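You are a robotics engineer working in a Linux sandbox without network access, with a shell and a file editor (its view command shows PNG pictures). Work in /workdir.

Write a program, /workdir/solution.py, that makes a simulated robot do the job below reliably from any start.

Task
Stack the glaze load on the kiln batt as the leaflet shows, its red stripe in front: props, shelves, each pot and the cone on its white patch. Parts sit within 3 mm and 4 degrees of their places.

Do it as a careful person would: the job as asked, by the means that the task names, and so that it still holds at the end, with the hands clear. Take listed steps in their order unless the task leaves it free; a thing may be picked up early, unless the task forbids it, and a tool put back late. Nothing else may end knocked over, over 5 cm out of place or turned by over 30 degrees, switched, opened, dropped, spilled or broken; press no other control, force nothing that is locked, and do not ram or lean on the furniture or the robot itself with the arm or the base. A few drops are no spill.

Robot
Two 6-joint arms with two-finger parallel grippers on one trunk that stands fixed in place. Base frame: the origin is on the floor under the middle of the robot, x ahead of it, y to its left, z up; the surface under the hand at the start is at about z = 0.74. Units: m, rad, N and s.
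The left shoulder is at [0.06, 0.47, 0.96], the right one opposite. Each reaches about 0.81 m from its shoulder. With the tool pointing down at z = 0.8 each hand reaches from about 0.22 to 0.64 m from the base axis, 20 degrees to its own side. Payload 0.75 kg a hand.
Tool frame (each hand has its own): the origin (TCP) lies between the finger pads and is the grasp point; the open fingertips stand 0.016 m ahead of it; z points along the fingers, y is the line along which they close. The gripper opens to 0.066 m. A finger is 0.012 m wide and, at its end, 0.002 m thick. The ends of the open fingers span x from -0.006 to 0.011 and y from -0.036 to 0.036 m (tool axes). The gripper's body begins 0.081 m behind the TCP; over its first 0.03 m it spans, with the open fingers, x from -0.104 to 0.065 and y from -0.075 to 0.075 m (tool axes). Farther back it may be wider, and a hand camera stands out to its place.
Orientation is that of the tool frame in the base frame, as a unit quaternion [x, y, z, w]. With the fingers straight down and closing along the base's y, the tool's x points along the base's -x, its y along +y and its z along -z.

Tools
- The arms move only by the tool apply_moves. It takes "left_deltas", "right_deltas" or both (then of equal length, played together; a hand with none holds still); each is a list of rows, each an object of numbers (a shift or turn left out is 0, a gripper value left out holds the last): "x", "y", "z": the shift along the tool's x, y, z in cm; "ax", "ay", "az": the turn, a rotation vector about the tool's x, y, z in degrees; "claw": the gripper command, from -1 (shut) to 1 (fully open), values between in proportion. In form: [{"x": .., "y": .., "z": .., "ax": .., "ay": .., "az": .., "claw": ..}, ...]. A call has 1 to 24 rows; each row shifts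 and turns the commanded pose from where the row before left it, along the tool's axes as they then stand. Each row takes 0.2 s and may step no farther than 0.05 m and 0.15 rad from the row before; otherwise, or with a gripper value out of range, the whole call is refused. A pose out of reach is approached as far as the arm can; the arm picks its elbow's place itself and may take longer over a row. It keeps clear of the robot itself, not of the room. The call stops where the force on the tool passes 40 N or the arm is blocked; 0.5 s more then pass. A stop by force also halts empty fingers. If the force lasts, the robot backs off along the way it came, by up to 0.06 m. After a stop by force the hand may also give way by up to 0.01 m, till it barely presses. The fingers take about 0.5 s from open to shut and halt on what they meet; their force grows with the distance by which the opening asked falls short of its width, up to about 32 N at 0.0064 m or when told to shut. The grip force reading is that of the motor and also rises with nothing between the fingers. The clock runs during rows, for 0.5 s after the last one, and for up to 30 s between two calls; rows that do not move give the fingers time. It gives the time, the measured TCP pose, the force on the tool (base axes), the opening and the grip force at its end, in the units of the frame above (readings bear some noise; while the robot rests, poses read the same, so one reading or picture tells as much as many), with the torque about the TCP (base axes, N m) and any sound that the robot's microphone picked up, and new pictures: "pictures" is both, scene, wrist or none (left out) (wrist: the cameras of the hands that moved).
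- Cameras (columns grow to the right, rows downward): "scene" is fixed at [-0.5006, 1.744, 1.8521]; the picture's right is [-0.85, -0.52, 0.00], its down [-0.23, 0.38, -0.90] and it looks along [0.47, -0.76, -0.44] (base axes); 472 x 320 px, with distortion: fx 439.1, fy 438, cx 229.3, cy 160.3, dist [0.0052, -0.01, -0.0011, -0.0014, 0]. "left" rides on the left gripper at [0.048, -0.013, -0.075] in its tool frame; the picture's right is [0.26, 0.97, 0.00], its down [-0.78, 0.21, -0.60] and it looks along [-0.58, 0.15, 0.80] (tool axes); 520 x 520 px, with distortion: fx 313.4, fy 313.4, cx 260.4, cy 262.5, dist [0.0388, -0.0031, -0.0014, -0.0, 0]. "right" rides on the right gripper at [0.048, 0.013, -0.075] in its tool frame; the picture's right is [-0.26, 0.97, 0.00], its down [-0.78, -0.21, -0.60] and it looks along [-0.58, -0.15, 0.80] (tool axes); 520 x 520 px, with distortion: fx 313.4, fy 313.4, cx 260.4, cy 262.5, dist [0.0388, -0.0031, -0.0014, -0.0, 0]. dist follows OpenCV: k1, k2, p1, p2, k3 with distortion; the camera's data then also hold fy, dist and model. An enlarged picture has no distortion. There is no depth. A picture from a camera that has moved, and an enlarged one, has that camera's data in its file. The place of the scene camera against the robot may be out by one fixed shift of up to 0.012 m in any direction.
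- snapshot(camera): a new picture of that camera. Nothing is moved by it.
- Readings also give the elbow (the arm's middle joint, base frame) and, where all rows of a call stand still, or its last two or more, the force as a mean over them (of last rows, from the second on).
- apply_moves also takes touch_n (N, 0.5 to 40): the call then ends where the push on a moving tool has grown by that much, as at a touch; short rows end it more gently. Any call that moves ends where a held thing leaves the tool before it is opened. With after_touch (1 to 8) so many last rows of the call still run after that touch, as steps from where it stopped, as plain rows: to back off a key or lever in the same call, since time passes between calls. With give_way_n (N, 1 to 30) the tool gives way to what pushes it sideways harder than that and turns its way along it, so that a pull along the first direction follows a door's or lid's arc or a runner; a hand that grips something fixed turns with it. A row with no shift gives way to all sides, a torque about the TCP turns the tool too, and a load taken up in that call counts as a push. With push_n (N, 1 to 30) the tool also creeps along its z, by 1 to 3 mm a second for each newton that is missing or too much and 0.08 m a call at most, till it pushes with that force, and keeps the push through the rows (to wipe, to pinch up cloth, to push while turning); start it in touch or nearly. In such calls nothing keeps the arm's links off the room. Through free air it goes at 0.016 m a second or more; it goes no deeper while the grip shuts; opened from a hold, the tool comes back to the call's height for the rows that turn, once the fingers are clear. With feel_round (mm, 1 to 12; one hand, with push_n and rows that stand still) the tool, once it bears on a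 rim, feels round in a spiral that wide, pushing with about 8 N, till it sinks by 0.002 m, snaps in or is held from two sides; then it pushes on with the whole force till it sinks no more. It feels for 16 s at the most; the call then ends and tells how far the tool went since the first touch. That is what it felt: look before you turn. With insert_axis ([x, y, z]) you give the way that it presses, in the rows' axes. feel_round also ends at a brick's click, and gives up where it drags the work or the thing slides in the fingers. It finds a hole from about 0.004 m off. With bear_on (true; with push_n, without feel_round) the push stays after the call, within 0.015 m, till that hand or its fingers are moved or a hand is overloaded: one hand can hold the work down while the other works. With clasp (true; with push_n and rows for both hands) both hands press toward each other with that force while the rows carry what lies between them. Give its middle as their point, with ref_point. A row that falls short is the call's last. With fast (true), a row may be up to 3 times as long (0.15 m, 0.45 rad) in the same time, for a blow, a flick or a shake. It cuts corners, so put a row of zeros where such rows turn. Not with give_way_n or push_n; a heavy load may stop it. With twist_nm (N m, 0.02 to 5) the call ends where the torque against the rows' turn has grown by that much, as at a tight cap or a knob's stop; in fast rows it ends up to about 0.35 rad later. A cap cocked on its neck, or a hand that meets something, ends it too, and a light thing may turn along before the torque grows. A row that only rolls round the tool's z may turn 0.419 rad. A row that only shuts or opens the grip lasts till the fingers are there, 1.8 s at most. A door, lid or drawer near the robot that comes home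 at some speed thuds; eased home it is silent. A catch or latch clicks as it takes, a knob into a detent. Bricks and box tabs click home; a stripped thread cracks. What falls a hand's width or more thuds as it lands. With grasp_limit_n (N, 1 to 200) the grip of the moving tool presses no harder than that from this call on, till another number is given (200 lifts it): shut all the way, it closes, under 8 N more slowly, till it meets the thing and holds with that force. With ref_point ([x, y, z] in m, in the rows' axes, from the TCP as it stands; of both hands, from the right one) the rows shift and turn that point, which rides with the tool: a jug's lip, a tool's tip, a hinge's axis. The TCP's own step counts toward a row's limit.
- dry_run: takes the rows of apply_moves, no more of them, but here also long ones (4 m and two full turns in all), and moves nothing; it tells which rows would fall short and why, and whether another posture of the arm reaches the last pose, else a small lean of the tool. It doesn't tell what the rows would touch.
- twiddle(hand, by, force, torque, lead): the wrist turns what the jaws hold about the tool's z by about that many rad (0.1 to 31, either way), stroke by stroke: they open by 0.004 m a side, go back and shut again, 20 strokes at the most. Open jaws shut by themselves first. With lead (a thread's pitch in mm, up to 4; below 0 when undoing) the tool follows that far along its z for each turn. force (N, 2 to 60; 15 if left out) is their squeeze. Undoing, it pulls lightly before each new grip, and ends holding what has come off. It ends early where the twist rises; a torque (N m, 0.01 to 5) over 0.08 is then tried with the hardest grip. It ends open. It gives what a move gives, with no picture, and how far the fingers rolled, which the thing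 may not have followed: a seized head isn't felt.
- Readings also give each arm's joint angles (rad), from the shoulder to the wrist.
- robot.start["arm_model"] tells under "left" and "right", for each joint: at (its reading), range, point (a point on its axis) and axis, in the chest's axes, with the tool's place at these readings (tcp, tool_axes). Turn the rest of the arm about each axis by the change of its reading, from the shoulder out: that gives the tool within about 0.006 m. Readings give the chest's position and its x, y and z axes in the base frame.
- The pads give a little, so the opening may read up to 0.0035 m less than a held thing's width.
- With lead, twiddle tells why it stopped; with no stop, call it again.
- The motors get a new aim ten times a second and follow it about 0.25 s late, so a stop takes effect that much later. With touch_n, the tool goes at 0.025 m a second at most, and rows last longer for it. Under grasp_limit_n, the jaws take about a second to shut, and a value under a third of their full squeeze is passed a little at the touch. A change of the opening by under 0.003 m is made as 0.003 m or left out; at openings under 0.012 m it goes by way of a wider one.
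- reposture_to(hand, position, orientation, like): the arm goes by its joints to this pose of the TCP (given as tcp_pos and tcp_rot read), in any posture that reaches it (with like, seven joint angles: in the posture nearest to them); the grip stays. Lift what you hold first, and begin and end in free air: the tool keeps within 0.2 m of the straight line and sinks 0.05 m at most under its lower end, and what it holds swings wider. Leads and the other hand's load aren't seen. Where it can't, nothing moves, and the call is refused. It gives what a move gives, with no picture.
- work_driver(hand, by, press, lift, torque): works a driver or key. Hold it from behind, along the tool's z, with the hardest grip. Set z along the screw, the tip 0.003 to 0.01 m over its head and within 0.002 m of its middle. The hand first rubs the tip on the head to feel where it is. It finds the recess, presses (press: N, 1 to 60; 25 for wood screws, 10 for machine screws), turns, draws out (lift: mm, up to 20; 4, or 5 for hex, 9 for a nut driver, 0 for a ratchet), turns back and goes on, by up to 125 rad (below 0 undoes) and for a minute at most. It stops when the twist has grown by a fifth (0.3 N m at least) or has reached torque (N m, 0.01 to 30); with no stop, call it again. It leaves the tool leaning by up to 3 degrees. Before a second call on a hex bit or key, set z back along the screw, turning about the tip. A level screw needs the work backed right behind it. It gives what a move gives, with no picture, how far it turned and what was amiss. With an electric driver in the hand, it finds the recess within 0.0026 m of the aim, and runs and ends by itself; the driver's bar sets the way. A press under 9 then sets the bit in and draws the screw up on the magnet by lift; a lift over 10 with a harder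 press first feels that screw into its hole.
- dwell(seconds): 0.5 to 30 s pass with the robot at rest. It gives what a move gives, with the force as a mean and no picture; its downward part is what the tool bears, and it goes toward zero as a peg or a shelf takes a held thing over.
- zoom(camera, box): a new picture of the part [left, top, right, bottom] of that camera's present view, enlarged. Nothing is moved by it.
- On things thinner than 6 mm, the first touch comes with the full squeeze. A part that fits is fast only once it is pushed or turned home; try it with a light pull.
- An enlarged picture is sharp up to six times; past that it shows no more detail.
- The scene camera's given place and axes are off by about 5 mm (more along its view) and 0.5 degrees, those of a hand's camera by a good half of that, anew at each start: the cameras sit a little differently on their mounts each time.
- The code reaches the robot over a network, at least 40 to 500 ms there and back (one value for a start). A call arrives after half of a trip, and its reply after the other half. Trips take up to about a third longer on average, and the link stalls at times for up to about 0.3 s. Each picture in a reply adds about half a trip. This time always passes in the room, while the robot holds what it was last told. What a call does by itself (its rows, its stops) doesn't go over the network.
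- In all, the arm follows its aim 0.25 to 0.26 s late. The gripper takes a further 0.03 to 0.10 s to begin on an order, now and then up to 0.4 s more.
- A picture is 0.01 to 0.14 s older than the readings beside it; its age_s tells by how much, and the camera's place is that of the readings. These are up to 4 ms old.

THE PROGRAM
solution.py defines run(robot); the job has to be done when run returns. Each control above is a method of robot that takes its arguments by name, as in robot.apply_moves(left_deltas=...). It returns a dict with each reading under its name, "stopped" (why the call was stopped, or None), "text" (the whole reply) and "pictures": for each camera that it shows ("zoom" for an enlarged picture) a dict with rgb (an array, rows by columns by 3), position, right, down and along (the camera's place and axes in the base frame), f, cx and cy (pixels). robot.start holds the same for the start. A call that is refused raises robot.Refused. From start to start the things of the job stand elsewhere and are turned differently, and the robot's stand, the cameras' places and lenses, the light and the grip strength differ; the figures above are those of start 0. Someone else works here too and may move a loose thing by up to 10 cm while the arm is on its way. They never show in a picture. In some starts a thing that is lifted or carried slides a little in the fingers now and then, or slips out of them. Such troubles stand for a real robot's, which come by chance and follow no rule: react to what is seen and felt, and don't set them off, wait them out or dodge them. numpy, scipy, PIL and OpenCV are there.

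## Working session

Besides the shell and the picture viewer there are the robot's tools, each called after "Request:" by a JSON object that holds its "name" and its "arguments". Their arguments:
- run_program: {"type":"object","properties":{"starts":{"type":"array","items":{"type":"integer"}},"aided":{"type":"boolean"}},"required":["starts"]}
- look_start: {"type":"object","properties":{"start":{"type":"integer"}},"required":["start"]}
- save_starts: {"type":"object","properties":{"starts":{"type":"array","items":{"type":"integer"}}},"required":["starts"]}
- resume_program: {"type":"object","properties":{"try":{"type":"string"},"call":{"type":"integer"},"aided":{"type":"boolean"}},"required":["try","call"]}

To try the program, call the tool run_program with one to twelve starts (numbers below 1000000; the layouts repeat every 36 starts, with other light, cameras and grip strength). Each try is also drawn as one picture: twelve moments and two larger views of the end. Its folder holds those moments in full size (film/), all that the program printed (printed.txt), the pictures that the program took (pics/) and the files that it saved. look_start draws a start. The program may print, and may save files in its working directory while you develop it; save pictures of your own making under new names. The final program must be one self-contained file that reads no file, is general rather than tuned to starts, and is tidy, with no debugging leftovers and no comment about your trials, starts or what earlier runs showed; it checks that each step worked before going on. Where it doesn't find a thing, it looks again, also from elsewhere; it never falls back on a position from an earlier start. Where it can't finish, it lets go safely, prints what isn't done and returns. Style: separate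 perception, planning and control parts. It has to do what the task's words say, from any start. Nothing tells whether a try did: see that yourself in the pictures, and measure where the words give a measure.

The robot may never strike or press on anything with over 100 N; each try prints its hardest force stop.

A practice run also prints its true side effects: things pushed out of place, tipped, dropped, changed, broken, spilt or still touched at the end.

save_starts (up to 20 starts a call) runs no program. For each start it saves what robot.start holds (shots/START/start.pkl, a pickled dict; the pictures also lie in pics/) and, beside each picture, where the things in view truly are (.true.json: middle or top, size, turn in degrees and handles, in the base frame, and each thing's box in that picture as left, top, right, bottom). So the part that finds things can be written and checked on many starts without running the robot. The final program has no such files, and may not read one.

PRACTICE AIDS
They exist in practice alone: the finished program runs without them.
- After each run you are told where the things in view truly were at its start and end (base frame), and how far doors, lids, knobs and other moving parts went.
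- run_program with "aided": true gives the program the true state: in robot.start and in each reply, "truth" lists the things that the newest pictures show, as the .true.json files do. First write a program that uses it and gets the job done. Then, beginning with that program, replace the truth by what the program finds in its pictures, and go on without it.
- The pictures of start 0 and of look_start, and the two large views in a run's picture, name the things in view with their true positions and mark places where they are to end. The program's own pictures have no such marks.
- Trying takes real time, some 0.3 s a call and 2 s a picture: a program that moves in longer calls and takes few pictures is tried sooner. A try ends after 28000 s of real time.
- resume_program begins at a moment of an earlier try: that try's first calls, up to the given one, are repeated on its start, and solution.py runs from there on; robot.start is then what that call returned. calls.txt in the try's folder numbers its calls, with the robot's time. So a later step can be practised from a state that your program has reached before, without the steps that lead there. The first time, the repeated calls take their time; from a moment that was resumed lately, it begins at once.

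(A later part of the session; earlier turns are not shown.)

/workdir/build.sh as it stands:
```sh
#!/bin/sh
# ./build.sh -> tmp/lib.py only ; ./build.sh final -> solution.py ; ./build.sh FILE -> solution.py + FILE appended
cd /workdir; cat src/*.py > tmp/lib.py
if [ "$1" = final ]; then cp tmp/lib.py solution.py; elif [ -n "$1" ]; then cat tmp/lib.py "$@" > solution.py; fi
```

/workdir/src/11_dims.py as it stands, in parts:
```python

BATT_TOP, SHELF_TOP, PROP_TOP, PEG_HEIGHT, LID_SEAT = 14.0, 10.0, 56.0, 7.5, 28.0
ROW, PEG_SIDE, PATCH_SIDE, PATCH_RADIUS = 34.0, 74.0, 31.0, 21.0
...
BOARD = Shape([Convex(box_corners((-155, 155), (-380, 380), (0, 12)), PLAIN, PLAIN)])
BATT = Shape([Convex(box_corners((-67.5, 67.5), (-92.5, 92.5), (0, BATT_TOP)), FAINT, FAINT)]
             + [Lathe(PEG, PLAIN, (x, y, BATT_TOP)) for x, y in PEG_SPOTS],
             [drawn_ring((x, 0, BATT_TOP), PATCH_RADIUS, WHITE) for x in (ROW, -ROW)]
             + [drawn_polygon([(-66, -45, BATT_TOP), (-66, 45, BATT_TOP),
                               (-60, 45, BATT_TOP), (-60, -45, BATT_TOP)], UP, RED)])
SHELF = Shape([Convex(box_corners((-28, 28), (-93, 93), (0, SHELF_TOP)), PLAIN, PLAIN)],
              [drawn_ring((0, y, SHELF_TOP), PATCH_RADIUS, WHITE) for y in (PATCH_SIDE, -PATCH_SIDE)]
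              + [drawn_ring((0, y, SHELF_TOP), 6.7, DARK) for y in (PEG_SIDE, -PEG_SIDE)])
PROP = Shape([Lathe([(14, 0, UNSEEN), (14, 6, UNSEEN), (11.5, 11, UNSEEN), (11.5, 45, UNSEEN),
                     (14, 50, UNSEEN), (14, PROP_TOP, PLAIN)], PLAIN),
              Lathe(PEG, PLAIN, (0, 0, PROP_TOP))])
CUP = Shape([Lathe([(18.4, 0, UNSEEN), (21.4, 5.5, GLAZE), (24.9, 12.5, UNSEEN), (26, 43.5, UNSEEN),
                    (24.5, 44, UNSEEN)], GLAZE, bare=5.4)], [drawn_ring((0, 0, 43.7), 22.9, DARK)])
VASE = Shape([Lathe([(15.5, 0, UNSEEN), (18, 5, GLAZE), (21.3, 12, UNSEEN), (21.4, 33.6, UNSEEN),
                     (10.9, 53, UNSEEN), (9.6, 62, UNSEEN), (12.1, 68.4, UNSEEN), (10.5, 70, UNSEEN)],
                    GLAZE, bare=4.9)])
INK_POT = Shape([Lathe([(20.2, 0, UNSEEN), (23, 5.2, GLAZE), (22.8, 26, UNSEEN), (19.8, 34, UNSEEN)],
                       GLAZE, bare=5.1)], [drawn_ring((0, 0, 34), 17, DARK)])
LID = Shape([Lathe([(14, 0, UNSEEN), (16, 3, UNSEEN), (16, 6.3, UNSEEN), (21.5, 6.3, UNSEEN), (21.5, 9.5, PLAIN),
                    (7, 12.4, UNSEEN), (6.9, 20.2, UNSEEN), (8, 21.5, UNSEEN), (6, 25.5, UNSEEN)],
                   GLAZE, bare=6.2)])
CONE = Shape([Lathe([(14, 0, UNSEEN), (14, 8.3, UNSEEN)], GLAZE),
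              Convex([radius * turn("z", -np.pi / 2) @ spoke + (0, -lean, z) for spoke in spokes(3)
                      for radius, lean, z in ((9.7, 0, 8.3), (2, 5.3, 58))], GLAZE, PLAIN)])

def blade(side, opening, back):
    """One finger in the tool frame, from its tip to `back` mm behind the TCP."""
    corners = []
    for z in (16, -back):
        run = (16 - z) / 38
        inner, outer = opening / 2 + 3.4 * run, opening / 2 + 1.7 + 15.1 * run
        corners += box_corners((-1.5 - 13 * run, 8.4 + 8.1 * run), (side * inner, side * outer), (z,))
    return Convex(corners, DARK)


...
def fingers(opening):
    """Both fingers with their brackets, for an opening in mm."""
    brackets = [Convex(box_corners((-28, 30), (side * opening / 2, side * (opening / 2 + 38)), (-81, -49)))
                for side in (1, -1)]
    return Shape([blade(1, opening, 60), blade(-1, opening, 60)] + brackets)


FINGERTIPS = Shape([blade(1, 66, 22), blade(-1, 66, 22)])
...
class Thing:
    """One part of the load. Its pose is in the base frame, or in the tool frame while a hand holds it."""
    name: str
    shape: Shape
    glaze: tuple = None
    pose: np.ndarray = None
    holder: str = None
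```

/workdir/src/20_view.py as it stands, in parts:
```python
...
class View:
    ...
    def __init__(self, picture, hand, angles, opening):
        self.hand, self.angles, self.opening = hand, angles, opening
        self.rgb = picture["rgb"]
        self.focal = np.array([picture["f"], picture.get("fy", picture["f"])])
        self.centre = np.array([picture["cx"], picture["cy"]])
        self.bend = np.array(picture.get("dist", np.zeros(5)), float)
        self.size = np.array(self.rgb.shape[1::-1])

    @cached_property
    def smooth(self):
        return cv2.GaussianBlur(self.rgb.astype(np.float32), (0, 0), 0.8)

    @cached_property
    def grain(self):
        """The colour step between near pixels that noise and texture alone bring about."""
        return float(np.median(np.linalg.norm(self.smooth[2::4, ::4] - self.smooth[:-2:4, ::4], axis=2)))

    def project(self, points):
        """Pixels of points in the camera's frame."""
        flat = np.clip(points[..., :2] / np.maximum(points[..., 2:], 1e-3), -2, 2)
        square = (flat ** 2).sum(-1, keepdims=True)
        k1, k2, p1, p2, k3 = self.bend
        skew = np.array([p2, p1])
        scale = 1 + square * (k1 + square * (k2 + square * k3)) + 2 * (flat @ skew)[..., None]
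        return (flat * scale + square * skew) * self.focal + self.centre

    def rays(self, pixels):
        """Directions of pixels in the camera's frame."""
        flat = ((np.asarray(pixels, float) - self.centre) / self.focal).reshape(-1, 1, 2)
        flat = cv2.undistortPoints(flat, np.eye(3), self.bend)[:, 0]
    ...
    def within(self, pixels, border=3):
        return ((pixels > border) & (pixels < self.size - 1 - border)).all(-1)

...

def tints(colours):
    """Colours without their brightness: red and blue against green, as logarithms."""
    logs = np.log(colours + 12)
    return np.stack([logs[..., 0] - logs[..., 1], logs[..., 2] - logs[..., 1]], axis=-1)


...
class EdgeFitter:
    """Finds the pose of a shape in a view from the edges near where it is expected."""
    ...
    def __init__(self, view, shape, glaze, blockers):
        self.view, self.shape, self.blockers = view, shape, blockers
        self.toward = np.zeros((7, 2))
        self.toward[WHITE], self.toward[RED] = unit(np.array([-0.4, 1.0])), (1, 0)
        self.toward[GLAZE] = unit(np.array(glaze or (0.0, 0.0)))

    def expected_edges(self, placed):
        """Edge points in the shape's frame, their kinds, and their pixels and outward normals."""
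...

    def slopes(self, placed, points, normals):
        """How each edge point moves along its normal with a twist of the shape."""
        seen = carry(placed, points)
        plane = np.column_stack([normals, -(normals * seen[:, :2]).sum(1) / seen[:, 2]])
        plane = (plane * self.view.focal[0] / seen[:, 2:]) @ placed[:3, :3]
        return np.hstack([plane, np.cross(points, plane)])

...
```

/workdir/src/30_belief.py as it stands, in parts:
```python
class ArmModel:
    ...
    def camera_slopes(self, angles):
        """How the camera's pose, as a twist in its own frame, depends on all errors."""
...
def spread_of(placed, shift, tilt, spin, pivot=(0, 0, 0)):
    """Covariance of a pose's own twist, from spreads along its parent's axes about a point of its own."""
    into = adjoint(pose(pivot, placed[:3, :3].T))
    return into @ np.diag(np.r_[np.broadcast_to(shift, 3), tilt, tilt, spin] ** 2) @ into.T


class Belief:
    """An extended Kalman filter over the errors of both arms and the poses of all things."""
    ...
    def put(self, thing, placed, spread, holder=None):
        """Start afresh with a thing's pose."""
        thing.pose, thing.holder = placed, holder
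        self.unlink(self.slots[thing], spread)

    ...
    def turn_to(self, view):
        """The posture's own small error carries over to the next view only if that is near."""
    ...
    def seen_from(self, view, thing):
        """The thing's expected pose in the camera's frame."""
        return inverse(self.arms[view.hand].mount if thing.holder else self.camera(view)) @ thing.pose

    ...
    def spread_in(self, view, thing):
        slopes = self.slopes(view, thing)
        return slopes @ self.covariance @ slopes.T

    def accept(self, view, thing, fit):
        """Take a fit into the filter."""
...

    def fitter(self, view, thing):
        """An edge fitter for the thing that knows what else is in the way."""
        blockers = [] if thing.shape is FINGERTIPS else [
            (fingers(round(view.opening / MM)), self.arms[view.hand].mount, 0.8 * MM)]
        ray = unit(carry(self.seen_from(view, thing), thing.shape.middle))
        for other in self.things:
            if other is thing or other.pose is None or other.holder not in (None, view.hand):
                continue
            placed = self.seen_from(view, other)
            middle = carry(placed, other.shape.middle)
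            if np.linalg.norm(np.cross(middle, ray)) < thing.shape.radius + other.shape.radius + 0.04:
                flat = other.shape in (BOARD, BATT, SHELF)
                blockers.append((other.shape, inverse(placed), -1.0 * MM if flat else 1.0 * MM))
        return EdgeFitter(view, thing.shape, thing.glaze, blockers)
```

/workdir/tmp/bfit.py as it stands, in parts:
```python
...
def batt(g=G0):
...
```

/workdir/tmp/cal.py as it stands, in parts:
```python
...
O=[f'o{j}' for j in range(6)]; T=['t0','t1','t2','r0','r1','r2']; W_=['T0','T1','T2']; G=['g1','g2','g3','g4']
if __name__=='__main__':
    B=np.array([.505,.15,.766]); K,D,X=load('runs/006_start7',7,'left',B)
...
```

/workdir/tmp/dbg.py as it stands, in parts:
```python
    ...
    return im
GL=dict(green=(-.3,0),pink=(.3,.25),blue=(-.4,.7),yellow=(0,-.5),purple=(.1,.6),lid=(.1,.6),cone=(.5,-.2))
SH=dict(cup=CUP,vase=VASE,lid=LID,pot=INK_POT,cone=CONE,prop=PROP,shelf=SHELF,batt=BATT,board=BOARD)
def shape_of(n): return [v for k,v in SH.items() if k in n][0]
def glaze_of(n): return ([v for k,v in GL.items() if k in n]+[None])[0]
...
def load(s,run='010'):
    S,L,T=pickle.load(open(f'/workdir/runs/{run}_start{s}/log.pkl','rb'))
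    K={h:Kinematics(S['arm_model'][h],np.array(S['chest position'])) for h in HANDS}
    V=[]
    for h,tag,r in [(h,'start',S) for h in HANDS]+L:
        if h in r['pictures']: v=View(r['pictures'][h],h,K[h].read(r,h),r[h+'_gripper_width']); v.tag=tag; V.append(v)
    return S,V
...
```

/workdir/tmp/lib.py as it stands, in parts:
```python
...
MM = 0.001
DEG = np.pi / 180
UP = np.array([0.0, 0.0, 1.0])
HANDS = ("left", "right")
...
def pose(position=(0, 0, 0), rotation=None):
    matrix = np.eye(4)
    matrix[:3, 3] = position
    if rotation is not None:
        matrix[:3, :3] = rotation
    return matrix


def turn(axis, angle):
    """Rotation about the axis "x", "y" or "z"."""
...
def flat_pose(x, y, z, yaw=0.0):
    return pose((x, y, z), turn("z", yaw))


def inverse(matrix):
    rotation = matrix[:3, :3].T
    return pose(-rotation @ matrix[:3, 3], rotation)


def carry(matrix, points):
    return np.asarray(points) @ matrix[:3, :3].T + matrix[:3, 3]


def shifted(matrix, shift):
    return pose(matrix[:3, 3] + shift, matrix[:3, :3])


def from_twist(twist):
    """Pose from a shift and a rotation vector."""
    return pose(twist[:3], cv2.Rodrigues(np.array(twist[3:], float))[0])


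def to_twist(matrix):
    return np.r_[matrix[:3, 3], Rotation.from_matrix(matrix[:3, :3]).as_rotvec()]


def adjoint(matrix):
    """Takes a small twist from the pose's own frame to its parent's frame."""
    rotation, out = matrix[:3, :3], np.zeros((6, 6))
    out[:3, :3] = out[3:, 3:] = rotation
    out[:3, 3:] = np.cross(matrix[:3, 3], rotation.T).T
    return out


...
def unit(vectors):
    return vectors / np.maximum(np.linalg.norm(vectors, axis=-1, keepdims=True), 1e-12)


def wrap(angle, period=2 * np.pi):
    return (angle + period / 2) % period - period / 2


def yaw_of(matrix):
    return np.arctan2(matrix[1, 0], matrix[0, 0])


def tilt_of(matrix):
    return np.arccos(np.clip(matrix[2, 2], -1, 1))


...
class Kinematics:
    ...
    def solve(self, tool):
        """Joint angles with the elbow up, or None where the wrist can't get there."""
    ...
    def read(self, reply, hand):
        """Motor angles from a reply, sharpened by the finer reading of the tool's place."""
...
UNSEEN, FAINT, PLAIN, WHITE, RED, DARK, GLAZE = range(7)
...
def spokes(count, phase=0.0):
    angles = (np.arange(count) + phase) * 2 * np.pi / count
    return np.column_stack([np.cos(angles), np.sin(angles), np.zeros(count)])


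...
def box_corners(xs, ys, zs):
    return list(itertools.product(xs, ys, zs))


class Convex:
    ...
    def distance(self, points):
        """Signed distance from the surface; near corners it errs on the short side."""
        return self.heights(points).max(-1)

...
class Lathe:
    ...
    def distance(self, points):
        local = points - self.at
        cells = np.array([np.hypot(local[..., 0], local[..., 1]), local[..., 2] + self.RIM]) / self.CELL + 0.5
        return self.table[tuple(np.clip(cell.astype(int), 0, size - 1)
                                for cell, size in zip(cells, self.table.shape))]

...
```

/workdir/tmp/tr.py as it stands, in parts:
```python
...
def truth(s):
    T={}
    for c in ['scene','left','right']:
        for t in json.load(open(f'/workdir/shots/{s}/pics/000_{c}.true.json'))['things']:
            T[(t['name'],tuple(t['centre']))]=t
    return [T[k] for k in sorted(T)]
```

View /workdir/tmp/a.png

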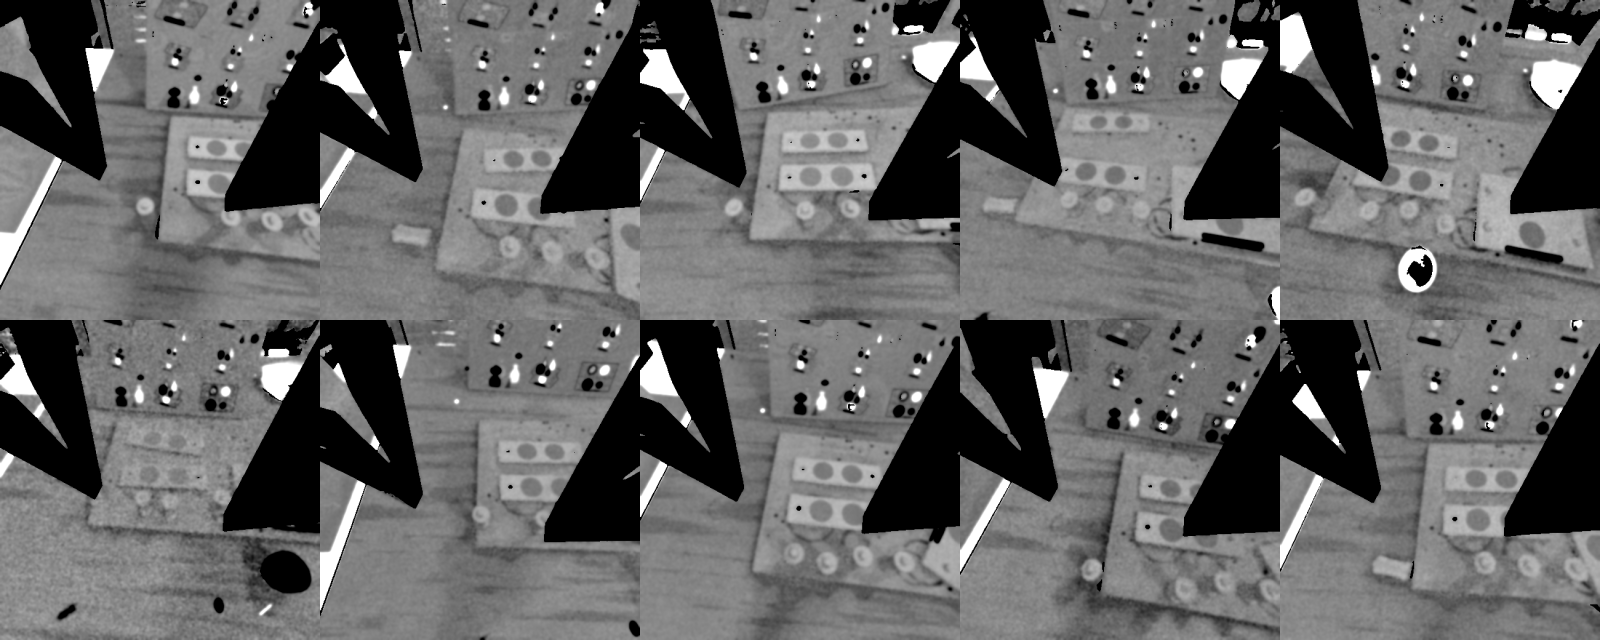

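```bash
cd /workdir; python3 - <<'E'
p='src/20_view.py'; s=open(p).read()
s=s.replace('''    def project(self, points):''','''    @cached_property
    def lit(self):
        """False on and beside the black fingers."""
        return cv2.erode((self.smooth.max(2) > 52).astype(np.uint8), np.ones((5, 5))) > 0

    @cached_property
    def grooves(self):
        """For each pixel the direction of its edge, as a doubled angle; longer where it is clearer."""
        gx, gy = (cv2.Sobel(self.smooth, -1, dx, 1 - dx) / 4 for dx in (1, 0))
        xx, yy, xy = (gx * gx).sum(2), (gy * gy).sum(2), (gx * gy).sum(2)
        doubled = np.dstack([xx - yy, 2 * xy]) * (self.lit / (xx + yy + (8 + 2 * self.grain) ** 2))[..., None]
        return cv2.GaussianBlur(doubled.astype(np.float32), (0, 0), 1.0)

    def project(self, points):''')
s=s.replace('''    def slopes(self, placed, points, normals):''','''    def scan(self, placed, shifts):
        """How well the picture's edges agree with the shape for each of many shifts."""
        points, kinds, _, normals = (column[::3] for column in self.expected_edges(placed))
        if len(points) < 6:
            return np.zeros(len(shifts))
        pixels = self.view.project(carry(placed, points) + shifts[:, None]).astype(np.float32)
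        across, down = normals.T
        doubled = np.column_stack([across ** 2 - down ** 2, 2 * across * down]) * self.WEIGHTS[kinds, None]
        agreement = (cv2.remap(self.view.grooves, pixels, None, cv2.INTER_LINEAR) * doubled).sum((1, 2))
        return agreement / (self.WEIGHTS[kinds].sum() + 8)

    def slopes(self, placed, points, normals):''')
s=s.replace('''self.toward[WHITE], self.toward[RED] = unit(np.array([-0.4, 1.0])), (1, 0)
        self.toward[GLAZE] = unit(np.array(glaze or (0.0, 0.0)))''','''self.toward[[WHITE, RED, GLAZE]] = unit(np.array([TINTS["white"], TINTS["red"], TINTS.get(glaze, (0, 0))]))''')
s=s.replace('''def tints(colours):''','''# Tints as they differ from the table's wood.
TINTS = {"green": (-0.27, -0.09), "yellow": (0.02, -0.32), "orange": (0.37, -0.18), "red": (0.42, 0.0),
         "pink": (0.19, 0.17), "purple": (0.10, 0.42), "blue": (-0.23, 0.37), "white": (-0.12, 0.17),
         "wood": (0.0, 0.0), "pale wood": (-0.06, 0.07), "dark wood": (0.10, -0.12)}
CLAY_TINT = (-0.83, -0.56)


def tints(colours):''')
open(p,'w').write(s)
p='src/11_dims.py'; s=open(p).read()
s=s.replace("glaze: tuple = None","glaze: str = None")
s=s.replace('''def blade(''','''FLATS = {BOARD: 12 * MM, BATT: BATT_TOP * MM, SHELF: SHELF_TOP * MM}
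# The tilts, other than upright, in which a loose thing comes to rest.
RESTING_TILTS = {PROP: (90,), CUP: (88, 180), VASE: (90,), INK_POT: (90, 180), LID: (135,), CONE: (99,)}


def blade(''')
s=s.replace("BATT_TOP, SHELF_TOP,","TABLE_Z = 0.74\nBATT_TOP, SHELF_TOP,",1)
open(p,'w').write(s)
p='src/30_belief.py'; s=open(p).read()
a=s.index('    def fitter(self')
s=s[:a]+'''    def fitter(self, view, thing, placed):
        """An edge fitter for a thing at about this pose in the camera's frame; it knows what is in the way."""
        blockers = [] if thing.shape is FINGERTIPS else [
            (fingers(round(view.opening / MM)), self.arms[view.hand].mount, 0.8 * MM)]
        ray = unit(carry(placed, thing.shape.middle))
        into_camera = {None: inverse(self.camera(view)), view.hand: inverse(self.arms[view.hand].mount)}
        for other in self.things:
            if other is thing or other.pose is None or other.holder not in into_camera:
                continue
            seen = into_camera[other.holder] @ other.pose
            aside = np.linalg.norm(np.cross(carry(seen, other.shape.middle), ray))
            if aside < thing.shape.radius + other.shape.radius + 0.05 and other.shape is not BOARD:
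                blockers.append((other.shape, inverse(seen), -1.0 * MM if other.shape in FLATS else 1.0 * MM))
        return EdgeFitter(view, thing.shape, thing.glaze, blockers)

    def camera_spread(self, view, placed):
        """Covariance that the camera's own uncertainty gives a pose seen by it."""
        slots = self.slots[view.hand]
        slopes = adjoint(inverse(placed)) @ self.arms[view.hand].camera_slopes(view.angles)
        return slopes @ self.covariance[np.ix_(slots, slots)] @ slopes.T

    def standing(self):
        return [thing for thing in self.things if thing.pose is not None and not thing.holder]

    def floor(self, points, ceiling=np.inf, without=None):
        """Height of the top flat surface at each point, of those that are under the ceiling."""
        heights = np.full(len(points), TABLE_Z)
        for flat in self.standing():
            if flat.shape in FLATS and flat is not without:
                top = flat.pose[2, 3] + FLATS[flat.shape]
                local = carry(inverse(flat.pose), np.column_stack([points[:, :2], np.full(len(points), top)]))
                over = (np.abs(local[:, :2]) < flat.shape.parts[0].corners.max(0)[:2]).all(1)
                heights[over & (heights < top) & (top < ceiling)] = top
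        return heights

    def rested(self, thing, placed, ceiling=np.inf):
        """The pose raised or lowered till the thing touches what is under it."""
        skin = carry(placed, thing.shape.skin)
        return shifted(placed, UP * (self.floor(skin, ceiling, thing) - skin[:, 2]).max())
'''
open(p,'w').write(s)
E
cat > src/40_eyes.py <<'E'


@dataclass
class Guess:
    """A pose that a thing may have, how sure that is, and how well pictures bear it out."""
    pose: np.ndarray
    spread: np.ndarray
    score: float = 0.0


def upright_guess(placed, shift=8 * MM, spin=20 * DEG):
    return Guess(placed, spread_of(placed, (shift, shift, 0.3 * MM), 0.15 * DEG, spin))


def loose_guess(shape, placed):
    spread = spread_of(placed, (8 * MM, 8 * MM, 3 * MM), 10 * DEG, 15 * DEG, shape.middle)
    return Guess(placed, spread)


def is_upright(placed):
    return tilt_of(placed) < 4 * DEG


def square_grid(radius, step):
    line = np.arange(-round(radius / step), round(radius / step) + 1) * step
    return np.array(box_corners(line, line, [0.0]))


class Eyes:
    """Finds the things in views and keeps the belief up to date."""

    AREA = np.stack(np.meshgrid(np.arange(0.19, 0.82, 3 * MM), np.arange(-0.69, 0.69, 3 * MM), indexing="ij"), -1)
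    GOOD = 0.42

    def __init__(self, belief):
        self.belief = belief
        self.wood = {}

    # ---- following what is known

    def calibrate_fingers(self, view):
        tips = self.belief.tips[view.hand]
        return self.track(view, tips, reaches=(30, 20, 10, 5, 3, 2), good=0.3)

    def shows(self, view, thing, placed):
        """Is the thing, at this pose in the camera's frame, in the picture and near enough to measure?"""
        middle = carry(placed, thing.shape.middle)
        border = -0.5 * thing.shape.radius / max(middle[2], 0.02) * view.focal[0]
        return 0.02 < middle[2] < 0.55 and view.within(view.project(middle), border)

    def measure(self, view, thing, reaches=(8, 5, 3, 2, 2)):
        self.belief.turn_to(view)
        expected = self.belief.seen_from(view, thing)
        return self.belief.fitter(view, thing, expected).fit(
            expected, self.belief.spread_in(view, thing), reaches=reaches)

    def track(self, view, thing, reaches=(8, 5, 3, 2, 2), good=GOOD):
        """Measure a thing near its expected pose; the result counts only if it fits the belief."""
        fit = self.measure(view, thing, reaches)
        if fit.expected < 20 or fit.share < good:
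            return None
        miss = to_twist(inverse(self.belief.seen_from(view, thing)) @ fit.pose)
        if miss @ np.linalg.solve(self.belief.spread_in(view, thing), miss) > 40:
            return None
        self.belief.accept(view, thing, fit)
        return fit

    def track_all(self, view, without=()):
        """Follow every known thing that the view shows, the best landmarks first."""
        fits = {}
        for thing in self.belief.standing():
            if thing not in without and thing.shape is not BOARD and is_upright(thing.pose) \
                    and self.shows(view, thing, self.belief.seen_from(view, thing)):
                fits[thing] = self.track(view, thing, good=0.5)
        return fits

    # ---- where something might be

    def learn_wood(self, views):
        for hand in HANDS:
            near = [view.smooth[:300:6, ::6][view.lit[:300:6, ::6]] for view in views if view.hand == hand]
            if near:
                self.wood[hand] = np.median(tints(np.vstack(near)), axis=0)

    def evidence(self, view, colour):
        """How much each pixel looks like a glaze, a white patch or bare clay."""
        tint = tints(cv2.blur(view.smooth, (3, 3))) - self.wood[view.hand].astype(np.float32)
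        if colour is None:
            return (tint @ CLAY_TINT / 0.03).clip(-1, 2.5)
        if colour == "white":
            return (tint @ unit(np.array(TINTS["white"])) / 0.15).clip(-1, 1.5)
        gaps = np.array([((tint - centre) ** 2).sum(2) for centre in np.float32(list(TINTS.values()))])
        return gaps.argmin(0) == list(TINTS).index(colour)

    def spots(self, view, colour, height, radius, hidden=()):
        """Places at about this height where the view shows a blob of a colour, with their strengths."""
        into_camera = inverse(self.belief.camera(view))
        usable = view.lit.astype(np.uint8)
        for thing in hidden:
            seen = carry(into_camera @ thing.pose, thing.shape.skin)
            if seen[:, 2].min() > 0.02:
                cv2.fillConvexPoly(usable, cv2.convexHull(view.project(seen).astype(np.int32)), 0)
        ground = np.dstack([self.AREA, np.full(self.AREA.shape[:2], height)])
        seen = carry(into_camera, ground)
        pixels = view.project(seen).astype(np.float32)
        layers = np.dstack([self.evidence(view, colour), cv2.erode(usable, np.ones((3, 3)))]).astype(np.float32)
        value, valid = cv2.split(cv2.remap(layers, pixels, None, cv2.INTER_NEAREST))
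        valid *= (seen[..., 2] > 0.03) & (seen[..., 2] < 0.6)

        def mean(width):
            sigma = width / (3 * MM)
            return cv2.GaussianBlur(value * valid, (0, 0), sigma) / (cv2.GaussianBlur(valid, (0, 0), sigma) + 0.1)

        strength = (mean(0.6 * radius) - mean(1.3 * radius)) * valid
        peaks = (strength == cv2.dilate(strength, np.ones((9, 9)))) & (strength > 0.08)
        return sorted(zip(strength[peaks], ground[peaks]), key=lambda spot: -spot[0])[:14]

    def seeds(self, thing, views):
        """The likeliest places of a round thing, each with the view that shows it best."""
        hidden = [other for other in self.belief.standing() if other is not thing and other.shape is not BOARD
                  and not (thing.glaze and other.shape in FLATS)]
        height = TABLE_Z + 0.01 + thing.shape.height / 2
        found = [(strength, point, view) for view in views
                 for strength, point in self.spots(view, thing.glaze, height, thing.shape.radius, hidden)]
        groups = []
        for strength, point, view in sorted(found, key=lambda spot: -spot[0]):
            group = next((group for group in groups if np.linalg.norm(group[1] - point) < 0.025), None)
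            if group:
                group[0] += strength
            else:
                groups.append([strength, point, view])
        return [group[1:] for group in sorted(groups, key=lambda group: -group[0])]

    def patch_pairs(self, view, gap):
        """Middles and directions of pairs of white patches that lie this far apart."""
        points = [point for strength, point in self.spots(view, "white", TABLE_Z + 0.022, 0.019) if strength > 0.14]
        return [((first + second) / 2, np.arctan2(*(second - first)[1::-1]))
                for first, second in itertools.combinations(points, 2)
                if abs(np.linalg.norm(second - first) / gap - 1) < 0.2]

    def postures(self, thing, point, view, ceiling=np.inf):
        """The ways in which a round thing may stand, lean or lie with its middle on the ray through a point."""
        shape, eye = thing.shape, self.belief.camera(view)[:3, 3]

        def on_ray(rotation, height):
            middle = eye + (point - eye) * (height - eye[2]) / (point[2] - eye[2])
            return pose(middle - rotation @ shape.middle, rotation)

        around = point + np.vstack([np.zeros(3), spokes(8) * (shape.radius + 0.012)])
        guesses = [upright_guess(on_ray(turn("z", yaw), level + shape.height / 2))
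                   for level in set(self.belief.floor(around, ceiling))
                   for yaw in (np.arange(0, 360, 30) * DEG if shape is CONE else [0.0])]
        for tilt in (25, *RESTING_TILTS[shape]):
            for heading in np.arange(0, 360, {25: 45, 180: 360}.get(tilt, 22.5)) * DEG:
                rotation = turn("z", heading) @ turn("y", tilt * DEG)
                height = carry(self.belief.rested(thing, on_ray(rotation, point[2]), ceiling), shape.middle)[2]
                guesses.append(loose_guess(shape, on_ray(rotation, height)))
        return guesses

    # ---- which guess is right

    def slide(self, thing, guess, view, radius):
        """Slide a guess over the ground to where the view's edges agree with it best."""
        into_camera = inverse(self.belief.camera(view))
        placed = into_camera @ guess.pose
        shifts = square_grid(radius, max(placed[2, 3] * 2.5 / view.focal[0], radius / 16))
        scores = self.belief.fitter(view, thing, placed).scan(placed, shifts @ into_camera[:3, :3].T)
        return Guess(shifted(guess.pose, shifts[scores.argmax()]), guess.spread, scores.max())

    def weigh(self, thing, guess, views, reaches=(8, 5, 3, 2, 2)):
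        """Fit a guess in some views, one after the other, without touching the belief."""
        placed, spread, matched, expected = guess.pose, guess.spread, 0.0, 12.0
        for view in views:
            camera = self.belief.camera(view)
            seen = inverse(camera) @ placed
            unsure = self.belief.camera_spread(view, seen)
            fit = self.belief.fitter(view, thing, seen).fit(seen, spread + unsure, reaches=reaches)
            matched, expected = matched + fit.matched, expected + fit.expected
            gain = spread @ np.linalg.solve(np.eye(6) + fit.information @ (spread + unsure), fit.information)
            step = spread @ np.linalg.solve(spread + unsure, to_twist(inverse(seen) @ fit.pose))
            placed, spread = placed @ from_twist(step), spread - gain @ spread + 0.02 * guess.spread
        return Guess(placed, guess.spread, matched / expected)

    def clearest(self, thing, placed, views, count):
        """The views that show most of a thing at this pose, and largest."""
        def clearness(view):
            seen = inverse(self.belief.camera(view)) @ placed
            if not self.shows(view, thing, seen):
                return 0
            return len(self.belief.fitter(view, thing, seen).expected_edges(seen)[0]) / np.linalg.norm(seen[:3, 3])

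        ranked = sorted(((clearness(view), view) for view in views), key=lambda pair: -pair[0])
        return [view for value, view in ranked[:count] if value > 0.3 * ranked[0][0] and value > 0]

    def plausible(self, thing, guess):
        """Does the thing rest on something, and stay out of the others?"""
        middle = carry(guess.pose, thing.shape.middle)
        for other in self.belief.standing():
            if other is not thing and other.shape not in FLATS and thing.shape not in FLATS:
                if other.shape.distance(carry(inverse(other.pose), middle)) < 0.3 * thing.shape.radius:
                    return False
        if not is_upright(guess.pose):
            return abs(self.belief.rested(thing, guess.pose, middle[2])[2, 3] - guess.pose[2, 3]) < 9 * MM
        levels = self.belief.floor(middle + square_grid(5 * MM, 5 * MM), guess.pose[2, 3] + 0.02, thing)
        return np.abs(levels - guess.pose[2, 3]).min() < 3 * MM

    def best_of(self, thing, guesses, views, radius):
        """The guess that the views bear out best; standing upright wins a close call."""
        slid = sorted((self.slide(thing, guess, views[0], radius) for guess in guesses), key=lambda g: -g.score)
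        finalists = [g for g in slid if is_upright(g.pose)][:3] + [g for g in slid if not is_upright(g.pose)][:4]
        best = Guess(None, None)
        for guess in finalists:
            upright = is_upright(guess.pose)
            guess = self.weigh(thing, guess, views)
            if not upright:
                guess = self.weigh(thing, loose_guess(thing.shape, guess.pose), views, (4, 3, 2))
                guess.score -= 0.04 if tilt_of(guess.pose) > 8 * DEG else 0.15
            if guess.score > best.score and self.plausible(thing, guess):
                best = guess
        return best

    def adopt(self, thing, guess, views):
        self.belief.put(thing, guess.pose, guess.spread)
        for view in views:
            self.track(view, thing, good=0.35)

    # ---- finding things

    def find_round(self, things, views):
        """Look for things of one kind; returns those that aren't found."""
        missing = list(things)
        for _ in things:
            thing, best = missing[0], Guess(None, None, self.GOOD)
            for point, view in self.seeds(thing, views)[:3 if thing.glaze else 8]:
                guesses = self.postures(thing, point, view)
                chosen = self.clearest(thing, guesses[0].pose, views, 3)
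                guess = self.best_of(thing, guesses, chosen, 0.022) if chosen else best
                best = max(best, guess, key=lambda g: g.score)
                if best.score > 0.58:
                    break
            if best.pose is None:
                break
            self.adopt(thing, best, self.clearest(thing, best.pose, views, 4))
            missing.pop(0)
        return missing

    def find_flat(self, thing, views):
        """Look for the batt or a shelf by its two white patches."""
        gap, yaws = (2 * ROW, (0, np.pi)) if thing.shape is BATT else (2 * PATCH_SIDE, (np.pi / 2,))
        taken = [other.pose[:2, 3] for other in self.belief.standing()
                 if other is not thing and other.shape in (BATT, SHELF)]
        best, best_view = Guess(None, None, 0.5), None
        for view in views:
            for middle, direction in self.patch_pairs(view, gap * MM):
                if any(np.linalg.norm(middle[:2] - place) < 0.05 for place in taken):
                    continue
                for yaw in yaws:
                    placed = flat_pose(*middle[:2], TABLE_Z + 0.008, wrap(direction + yaw, 2 * np.pi / len(yaws) * len(yaws)))
                    guess = Guess(placed, spread_of(placed, (0.01, 0.01, 0.006), 2 * DEG, 8 * DEG))
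                    guess = self.weigh(thing, guess, [view], (14, 10, 7, 5, 3, 2, 2))
                    if guess.score > best.score:
                        best, best_view = guess, view
        return best, best_view

    def find_board(self, board, views):
        """Sweep the ware board's outline over the table, first front to back, then sideways."""
        placed = flat_pose(0.575, 0.05, TABLE_Z)
        for axis, span, yaws in ((0, 0.14, np.arange(-8, 8.1, 1.0)), (1, 0.3, [0.0]), (0, 0.01, np.arange(-1, 1.1, 0.5))):
            shifts = np.outer(np.arange(-span, span, 2 * MM), np.eye(3)[axis])
            trials = [placed @ flat_pose(0, 0, 0, yaw * DEG) for yaw in yaws]
            scores = np.zeros((len(trials), len(shifts)))
            for view in views:
                into_camera = inverse(self.belief.camera(view))
                for row, trial in enumerate(trials):
                    fitter = EdgeFitter(view, BOARD, None, [])
                    scores[row] += fitter.scan(into_camera @ trial, shifts @ into_camera[:3, :3].T)
            row, column = np.unravel_index(scores.argmax(), scores.shape)
            placed = shifted(trials[row], shifts[column])
        self.adopt(board, upright_guess(placed, 3 * MM, 1 * DEG), [])
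        return scores.max()
E
./build.sh; python3 - <<'E'
p='/workdir/tmp/dbg.py'; s=open(p).read()
s=s.replace("GL=dict(green=(-.3,0),pink=(.3,.25),blue=(-.4,.7),yellow=(0,-.5),purple=(.1,.6),lid=(.1,.6),cone=(.5,-.2))","GL=dict(green='green',pink='pink',blue='blue',yellow='yellow',purple='purple',lid='purple',cone='orange')")
open(p,'w').write(s)
E
cat > tmp/t3.py <<'E'
from dbg import *
def make():
    return [Thing('board',BOARD),Thing('batt',BATT),Thing('shelf',SHELF),Thing('shelf',SHELF)]+[Thing(n,shape_of(n),glaze_of(n)) for n in('green cup','pink cup','blue vase','yellow vase','purple pot','lid','cone','prop','prop','prop','prop')]
def report(th,s):
    T=[t for t in truth(s) if 'leaf' not in t['name']]; o=[]
    for x in th:
        if x.pose is None: o.append(x.name+':MISSING'); continue
        c=carry(x.pose,x.shape.middle); cand=[t for t in T if all(w in t['name'] for w in x.name.split())]
        if not cand: continue
        t=min(cand,key=lambda t:np.linalg.norm(c-t['centre'])); e=(c-t['centre'])*1e3; dt=tilt_of(x.pose)/DEG-t['tilt']
        dy=wrap(yaw_of(x.pose)-(t['yaw']+90)*DEG,np.pi if x.name in('shelf','board') else 2*np.pi)/DEG if x.name in('cone','batt','shelf','board') and t['tilt']<5 else 0
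        if np.linalg.norm(e[:2])>7 or abs(e[2])>2.5 or abs(dt)>4 or abs(dy)>3: o.append(f'{x.name}:{e.round(0)} tilt{dt:.0f} yaw{dy:.0f}')
    return o
if __name__=='__main__':
  for s in [int(a) for a in sys.argv[1:]] or (4,6,8,9,11,13,22,24,30,33):
    S,V=load(s); th=make(); B=Belief(S,th); E=Eyes(B); t0=time.time(); board,batt=th[:2]
    V=[v for v in V if not v.tag.startswith('near')]; E.learn_wood([v for v in V if v.tag=='survey'])
    for v in V[:2]: assert E.calibrate_fingers(v)
    sc=[]
    for v in [v for v in V if v.tag=='batt']:
        if batt.pose is None:
            g,_=E.find_flat(batt,[v]); W=flat_pose(*g.pose[:2,3],.752,yaw_of(g.pose)); B.put(batt,W,upright_guess(W,.03).spread)
        F=E.track(v,batt)
        if not F:
            g,_=E.find_flat(batt,[v])
            if g.pose is None: print('nobatt'); continue
            B.turn_to(v); X=B.seen_from(v,batt); F=B.fitter(v,batt,X).fit(X,B.spread_in(v,batt),inverse(B.camera(v))@g.pose); B.accept(v,batt,F)
        sc.append(round(float(F.share),2))
    V=[v for v in V if v.tag!='batt' or 1]
    t1=time.time(); bs=E.find_board(board,[v for v in V if v.tag=='survey']); t2=time.time()
    for x in th[2:4]:
        g,v=E.find_flat(x,V)
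        if v: W=flat_pose(*g.pose[:2,3],.752,yaw_of(g.pose)); E.adopt(x,upright_guess(W),[v]+V)
    t3=time.time()
    for x in th[4:11]: E.find_round([x],V)
    t4=time.time(); E.find_round(th[11:],V)
    print(s,sc,'board %.2f'%bs,np.diff([t0,t1,t2,t3,t4,time.time()]).round(0),report(th,s),flush=True)
E
(python3 tmp/t3.py 4 6 8 9 11 > tmp/o1.txt 2>&1 &  python3 tmp/t3.py 13 22 24 30 33 > tmp/o2.txt 2>&1; wait; cat tmp/o1.txt tmp/o2.txt)
```

```text
4 [0.88, 0.87, 0.87, 0.85, 0.84] board 2.61 [ 1.  0.  3. 13. 12.] ['board:[8. 2. 0.] tilt0 yaw0', 'batt:[ 8. -0. -0.] tilt0 yaw0', 'shelf:[ 7. -0.  0.] tilt0 yaw-0', 'shelf:[ 7. -0.  0.] tilt0 yaw0', 'green cup:[ 8. -1.  0.] tilt0 yaw0', 'pink cup:[ 9. -1. -0.] tilt0 yaw0', 'blue vase:[ 9. -1.  0.] tilt0 yaw0', 'yellow vase:[ 8.  1. -0.] tilt0 yaw0', 'purple pot:[ 8. -0.  0.] tilt0 yaw0', 'lid:[ 9. -1. -0.] tilt0 yaw0', 'cone:MISSING', 'prop:[ 412. -315.  -24.] tilt85 yaw0', 'prop:[ 406. -351.  -35.] tilt83 yaw0', 'prop:[ 354. -254.  -35.] tilt96 yaw0']
6 [0.82, 0.82, 0.82, 0.79, 0.88, 0.88, 0.87] board 2.41 [ 1.  0.  2. 14. 12.] ['board:[ 8. -6.  0.] tilt0 yaw-0', 'batt:[10. -7. -0.] tilt0 yaw-1', 'shelf:[13. -7.  0.] tilt0 yaw-1', 'shelf:[13. -9.  0.] tilt0 yaw-1', 'green cup:[ 7. -5. -0.] tilt0 yaw0', 'pink cup:[ 5. -6. -1.] tilt-1 yaw0', 'blue vase:[ 3. -7.  0.] tilt0 yaw0', 'yellow vase:MISSING', 'purple pot:[ 8. -7.  0.] tilt0 yaw0', 'lid:[ 8. -7. -7.] tilt142 yaw0', 'cone:[ 4. -6. -0.] tilt0 yaw-1', 'prop:[395.  29. -13.] tilt19 yaw0', 'prop:[387.   2.  -2.] tilt34 yaw0', 'prop:[ 422. -356.  -30.] tilt95 yaw0', 'prop:[ 428. -226.  -31.] tilt87 yaw0']
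8 [0.86, 0.88, 0.86, 0.86, 0.85] board 2.81 [ 1.  0.  2. 13. 13.] ['yellow vase:MISSING', 'lid:[ 2.  4. -9.] tilt175 yaw0', 'prop:[332. -58.   7.] tilt35 yaw0', 'prop:[ 404. -340.  -30.] tilt97 yaw0', 'prop:[375.  -7. -30.] tilt103 yaw0']
9 [0.9, 0.87, 0.9, 0.88, 0.8] board 2.28 [ 0.  0.  2. 13. 13.] ['yellow vase:MISSING', 'prop:[374.   0.  -5.] tilt31 yaw0', 'prop:[381. -27. -28.] tilt97 yaw0', 'prop:[353. -10. -15.] tilt20 yaw0', 'prop:[ 434. -369.  -30.] tilt95 yaw0']
11 [0.91, 0.88, 0.89, 0.86, 0.79] board 2.38 [ 1.  0.  2. 12. 12.] ['board:[-2. -7.  0.] tilt0 yaw0', 'cone:[2. 1. 0.] tilt0 yaw-3', 'prop:[ 401. -350.  -33.] tilt80 yaw0', 'prop:[ 433. -370.  -12.] tilt0 yaw0', 'prop:[383.  92. -11.] tilt34 yaw0', 'prop:[335.  -0. -12.] tilt0 yaw0']
13 [0.83, 0.85, 0.83, 0.8] board 2.45 [ 0.  0.  2. 12. 10.] ['prop:[347. -26. -27.] tilt94 yaw0', 'prop:[335. -59. -12.] tilt0 yaw0', 'prop:[ 324. -273.  -29.] tilt85 yaw0']
22 [0.86, 0.86, 0.85, 0.83, 0.82] board 2.93 [ 1.  0.  2. 14. 12.] ['yellow vase:MISSING', 'cone:[-1.  3.  7.] tilt-20 yaw0', 'prop:[ 407. -340.  -28.] tilt92 yaw0', 'prop:[ 363. -240.  -15.] tilt32 yaw0', 'prop:[ 377. -211.  -31.] tilt92 yaw0', 'prop:[ 336. -277.  -31.] tilt112 yaw0']
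24 [0.88, 0.85, 0.87, 0.83, 0.88, 0.85] board 2.86 [ 1.  0.  3. 13. 12.] ['yellow vase:MISSING', 'cone:[ 0.  1. -0.] tilt0 yaw8', 'prop:[ 427. -282.  -27.] tilt94 yaw0', 'prop:[373.  68. -12.] tilt0 yaw0', 'prop:[ 370. -224.  -34.] tilt100 yaw0', 'prop:[419.   3. -34.] tilt86 yaw0']
30 [0.87, 0.85, 0.83, 0.37, 0.62, 0.43, 0.7] board 1.70 [ 1.  0.  3. 15. 12.] ['board:[ 3. 11.  0.] tilt0 yaw0', 'shelf:[ 7. -3. -0.] tilt0 yaw0', 'green cup:[ 7. -4. -1.] tilt-0 yaw0', 'yellow vase:MISSING', 'prop:[ 424. -297.  -31.] tilt113 yaw0', 'prop:[354. -39.  -5.] tilt28 yaw0', 'prop:[370.  77. -27.] tilt102 yaw0', 'prop:[ 356. -313.  -22.] tilt80 yaw0']
33 [0.87, 0.85, 0.86, 0.83, 0.53, 0.78, 0.77] board 3.09 [ 1.  0.  3. 14. 14.] ['prop:[ 416. -275.  -26.] tilt98 yaw0', 'prop:[ 436. -291.  -27.] tilt79 yaw0', 'prop:[322. -92.  -5.] tilt18 yaw0', 'prop:[314.  37.  -9.] tilt48 yaw0']
```

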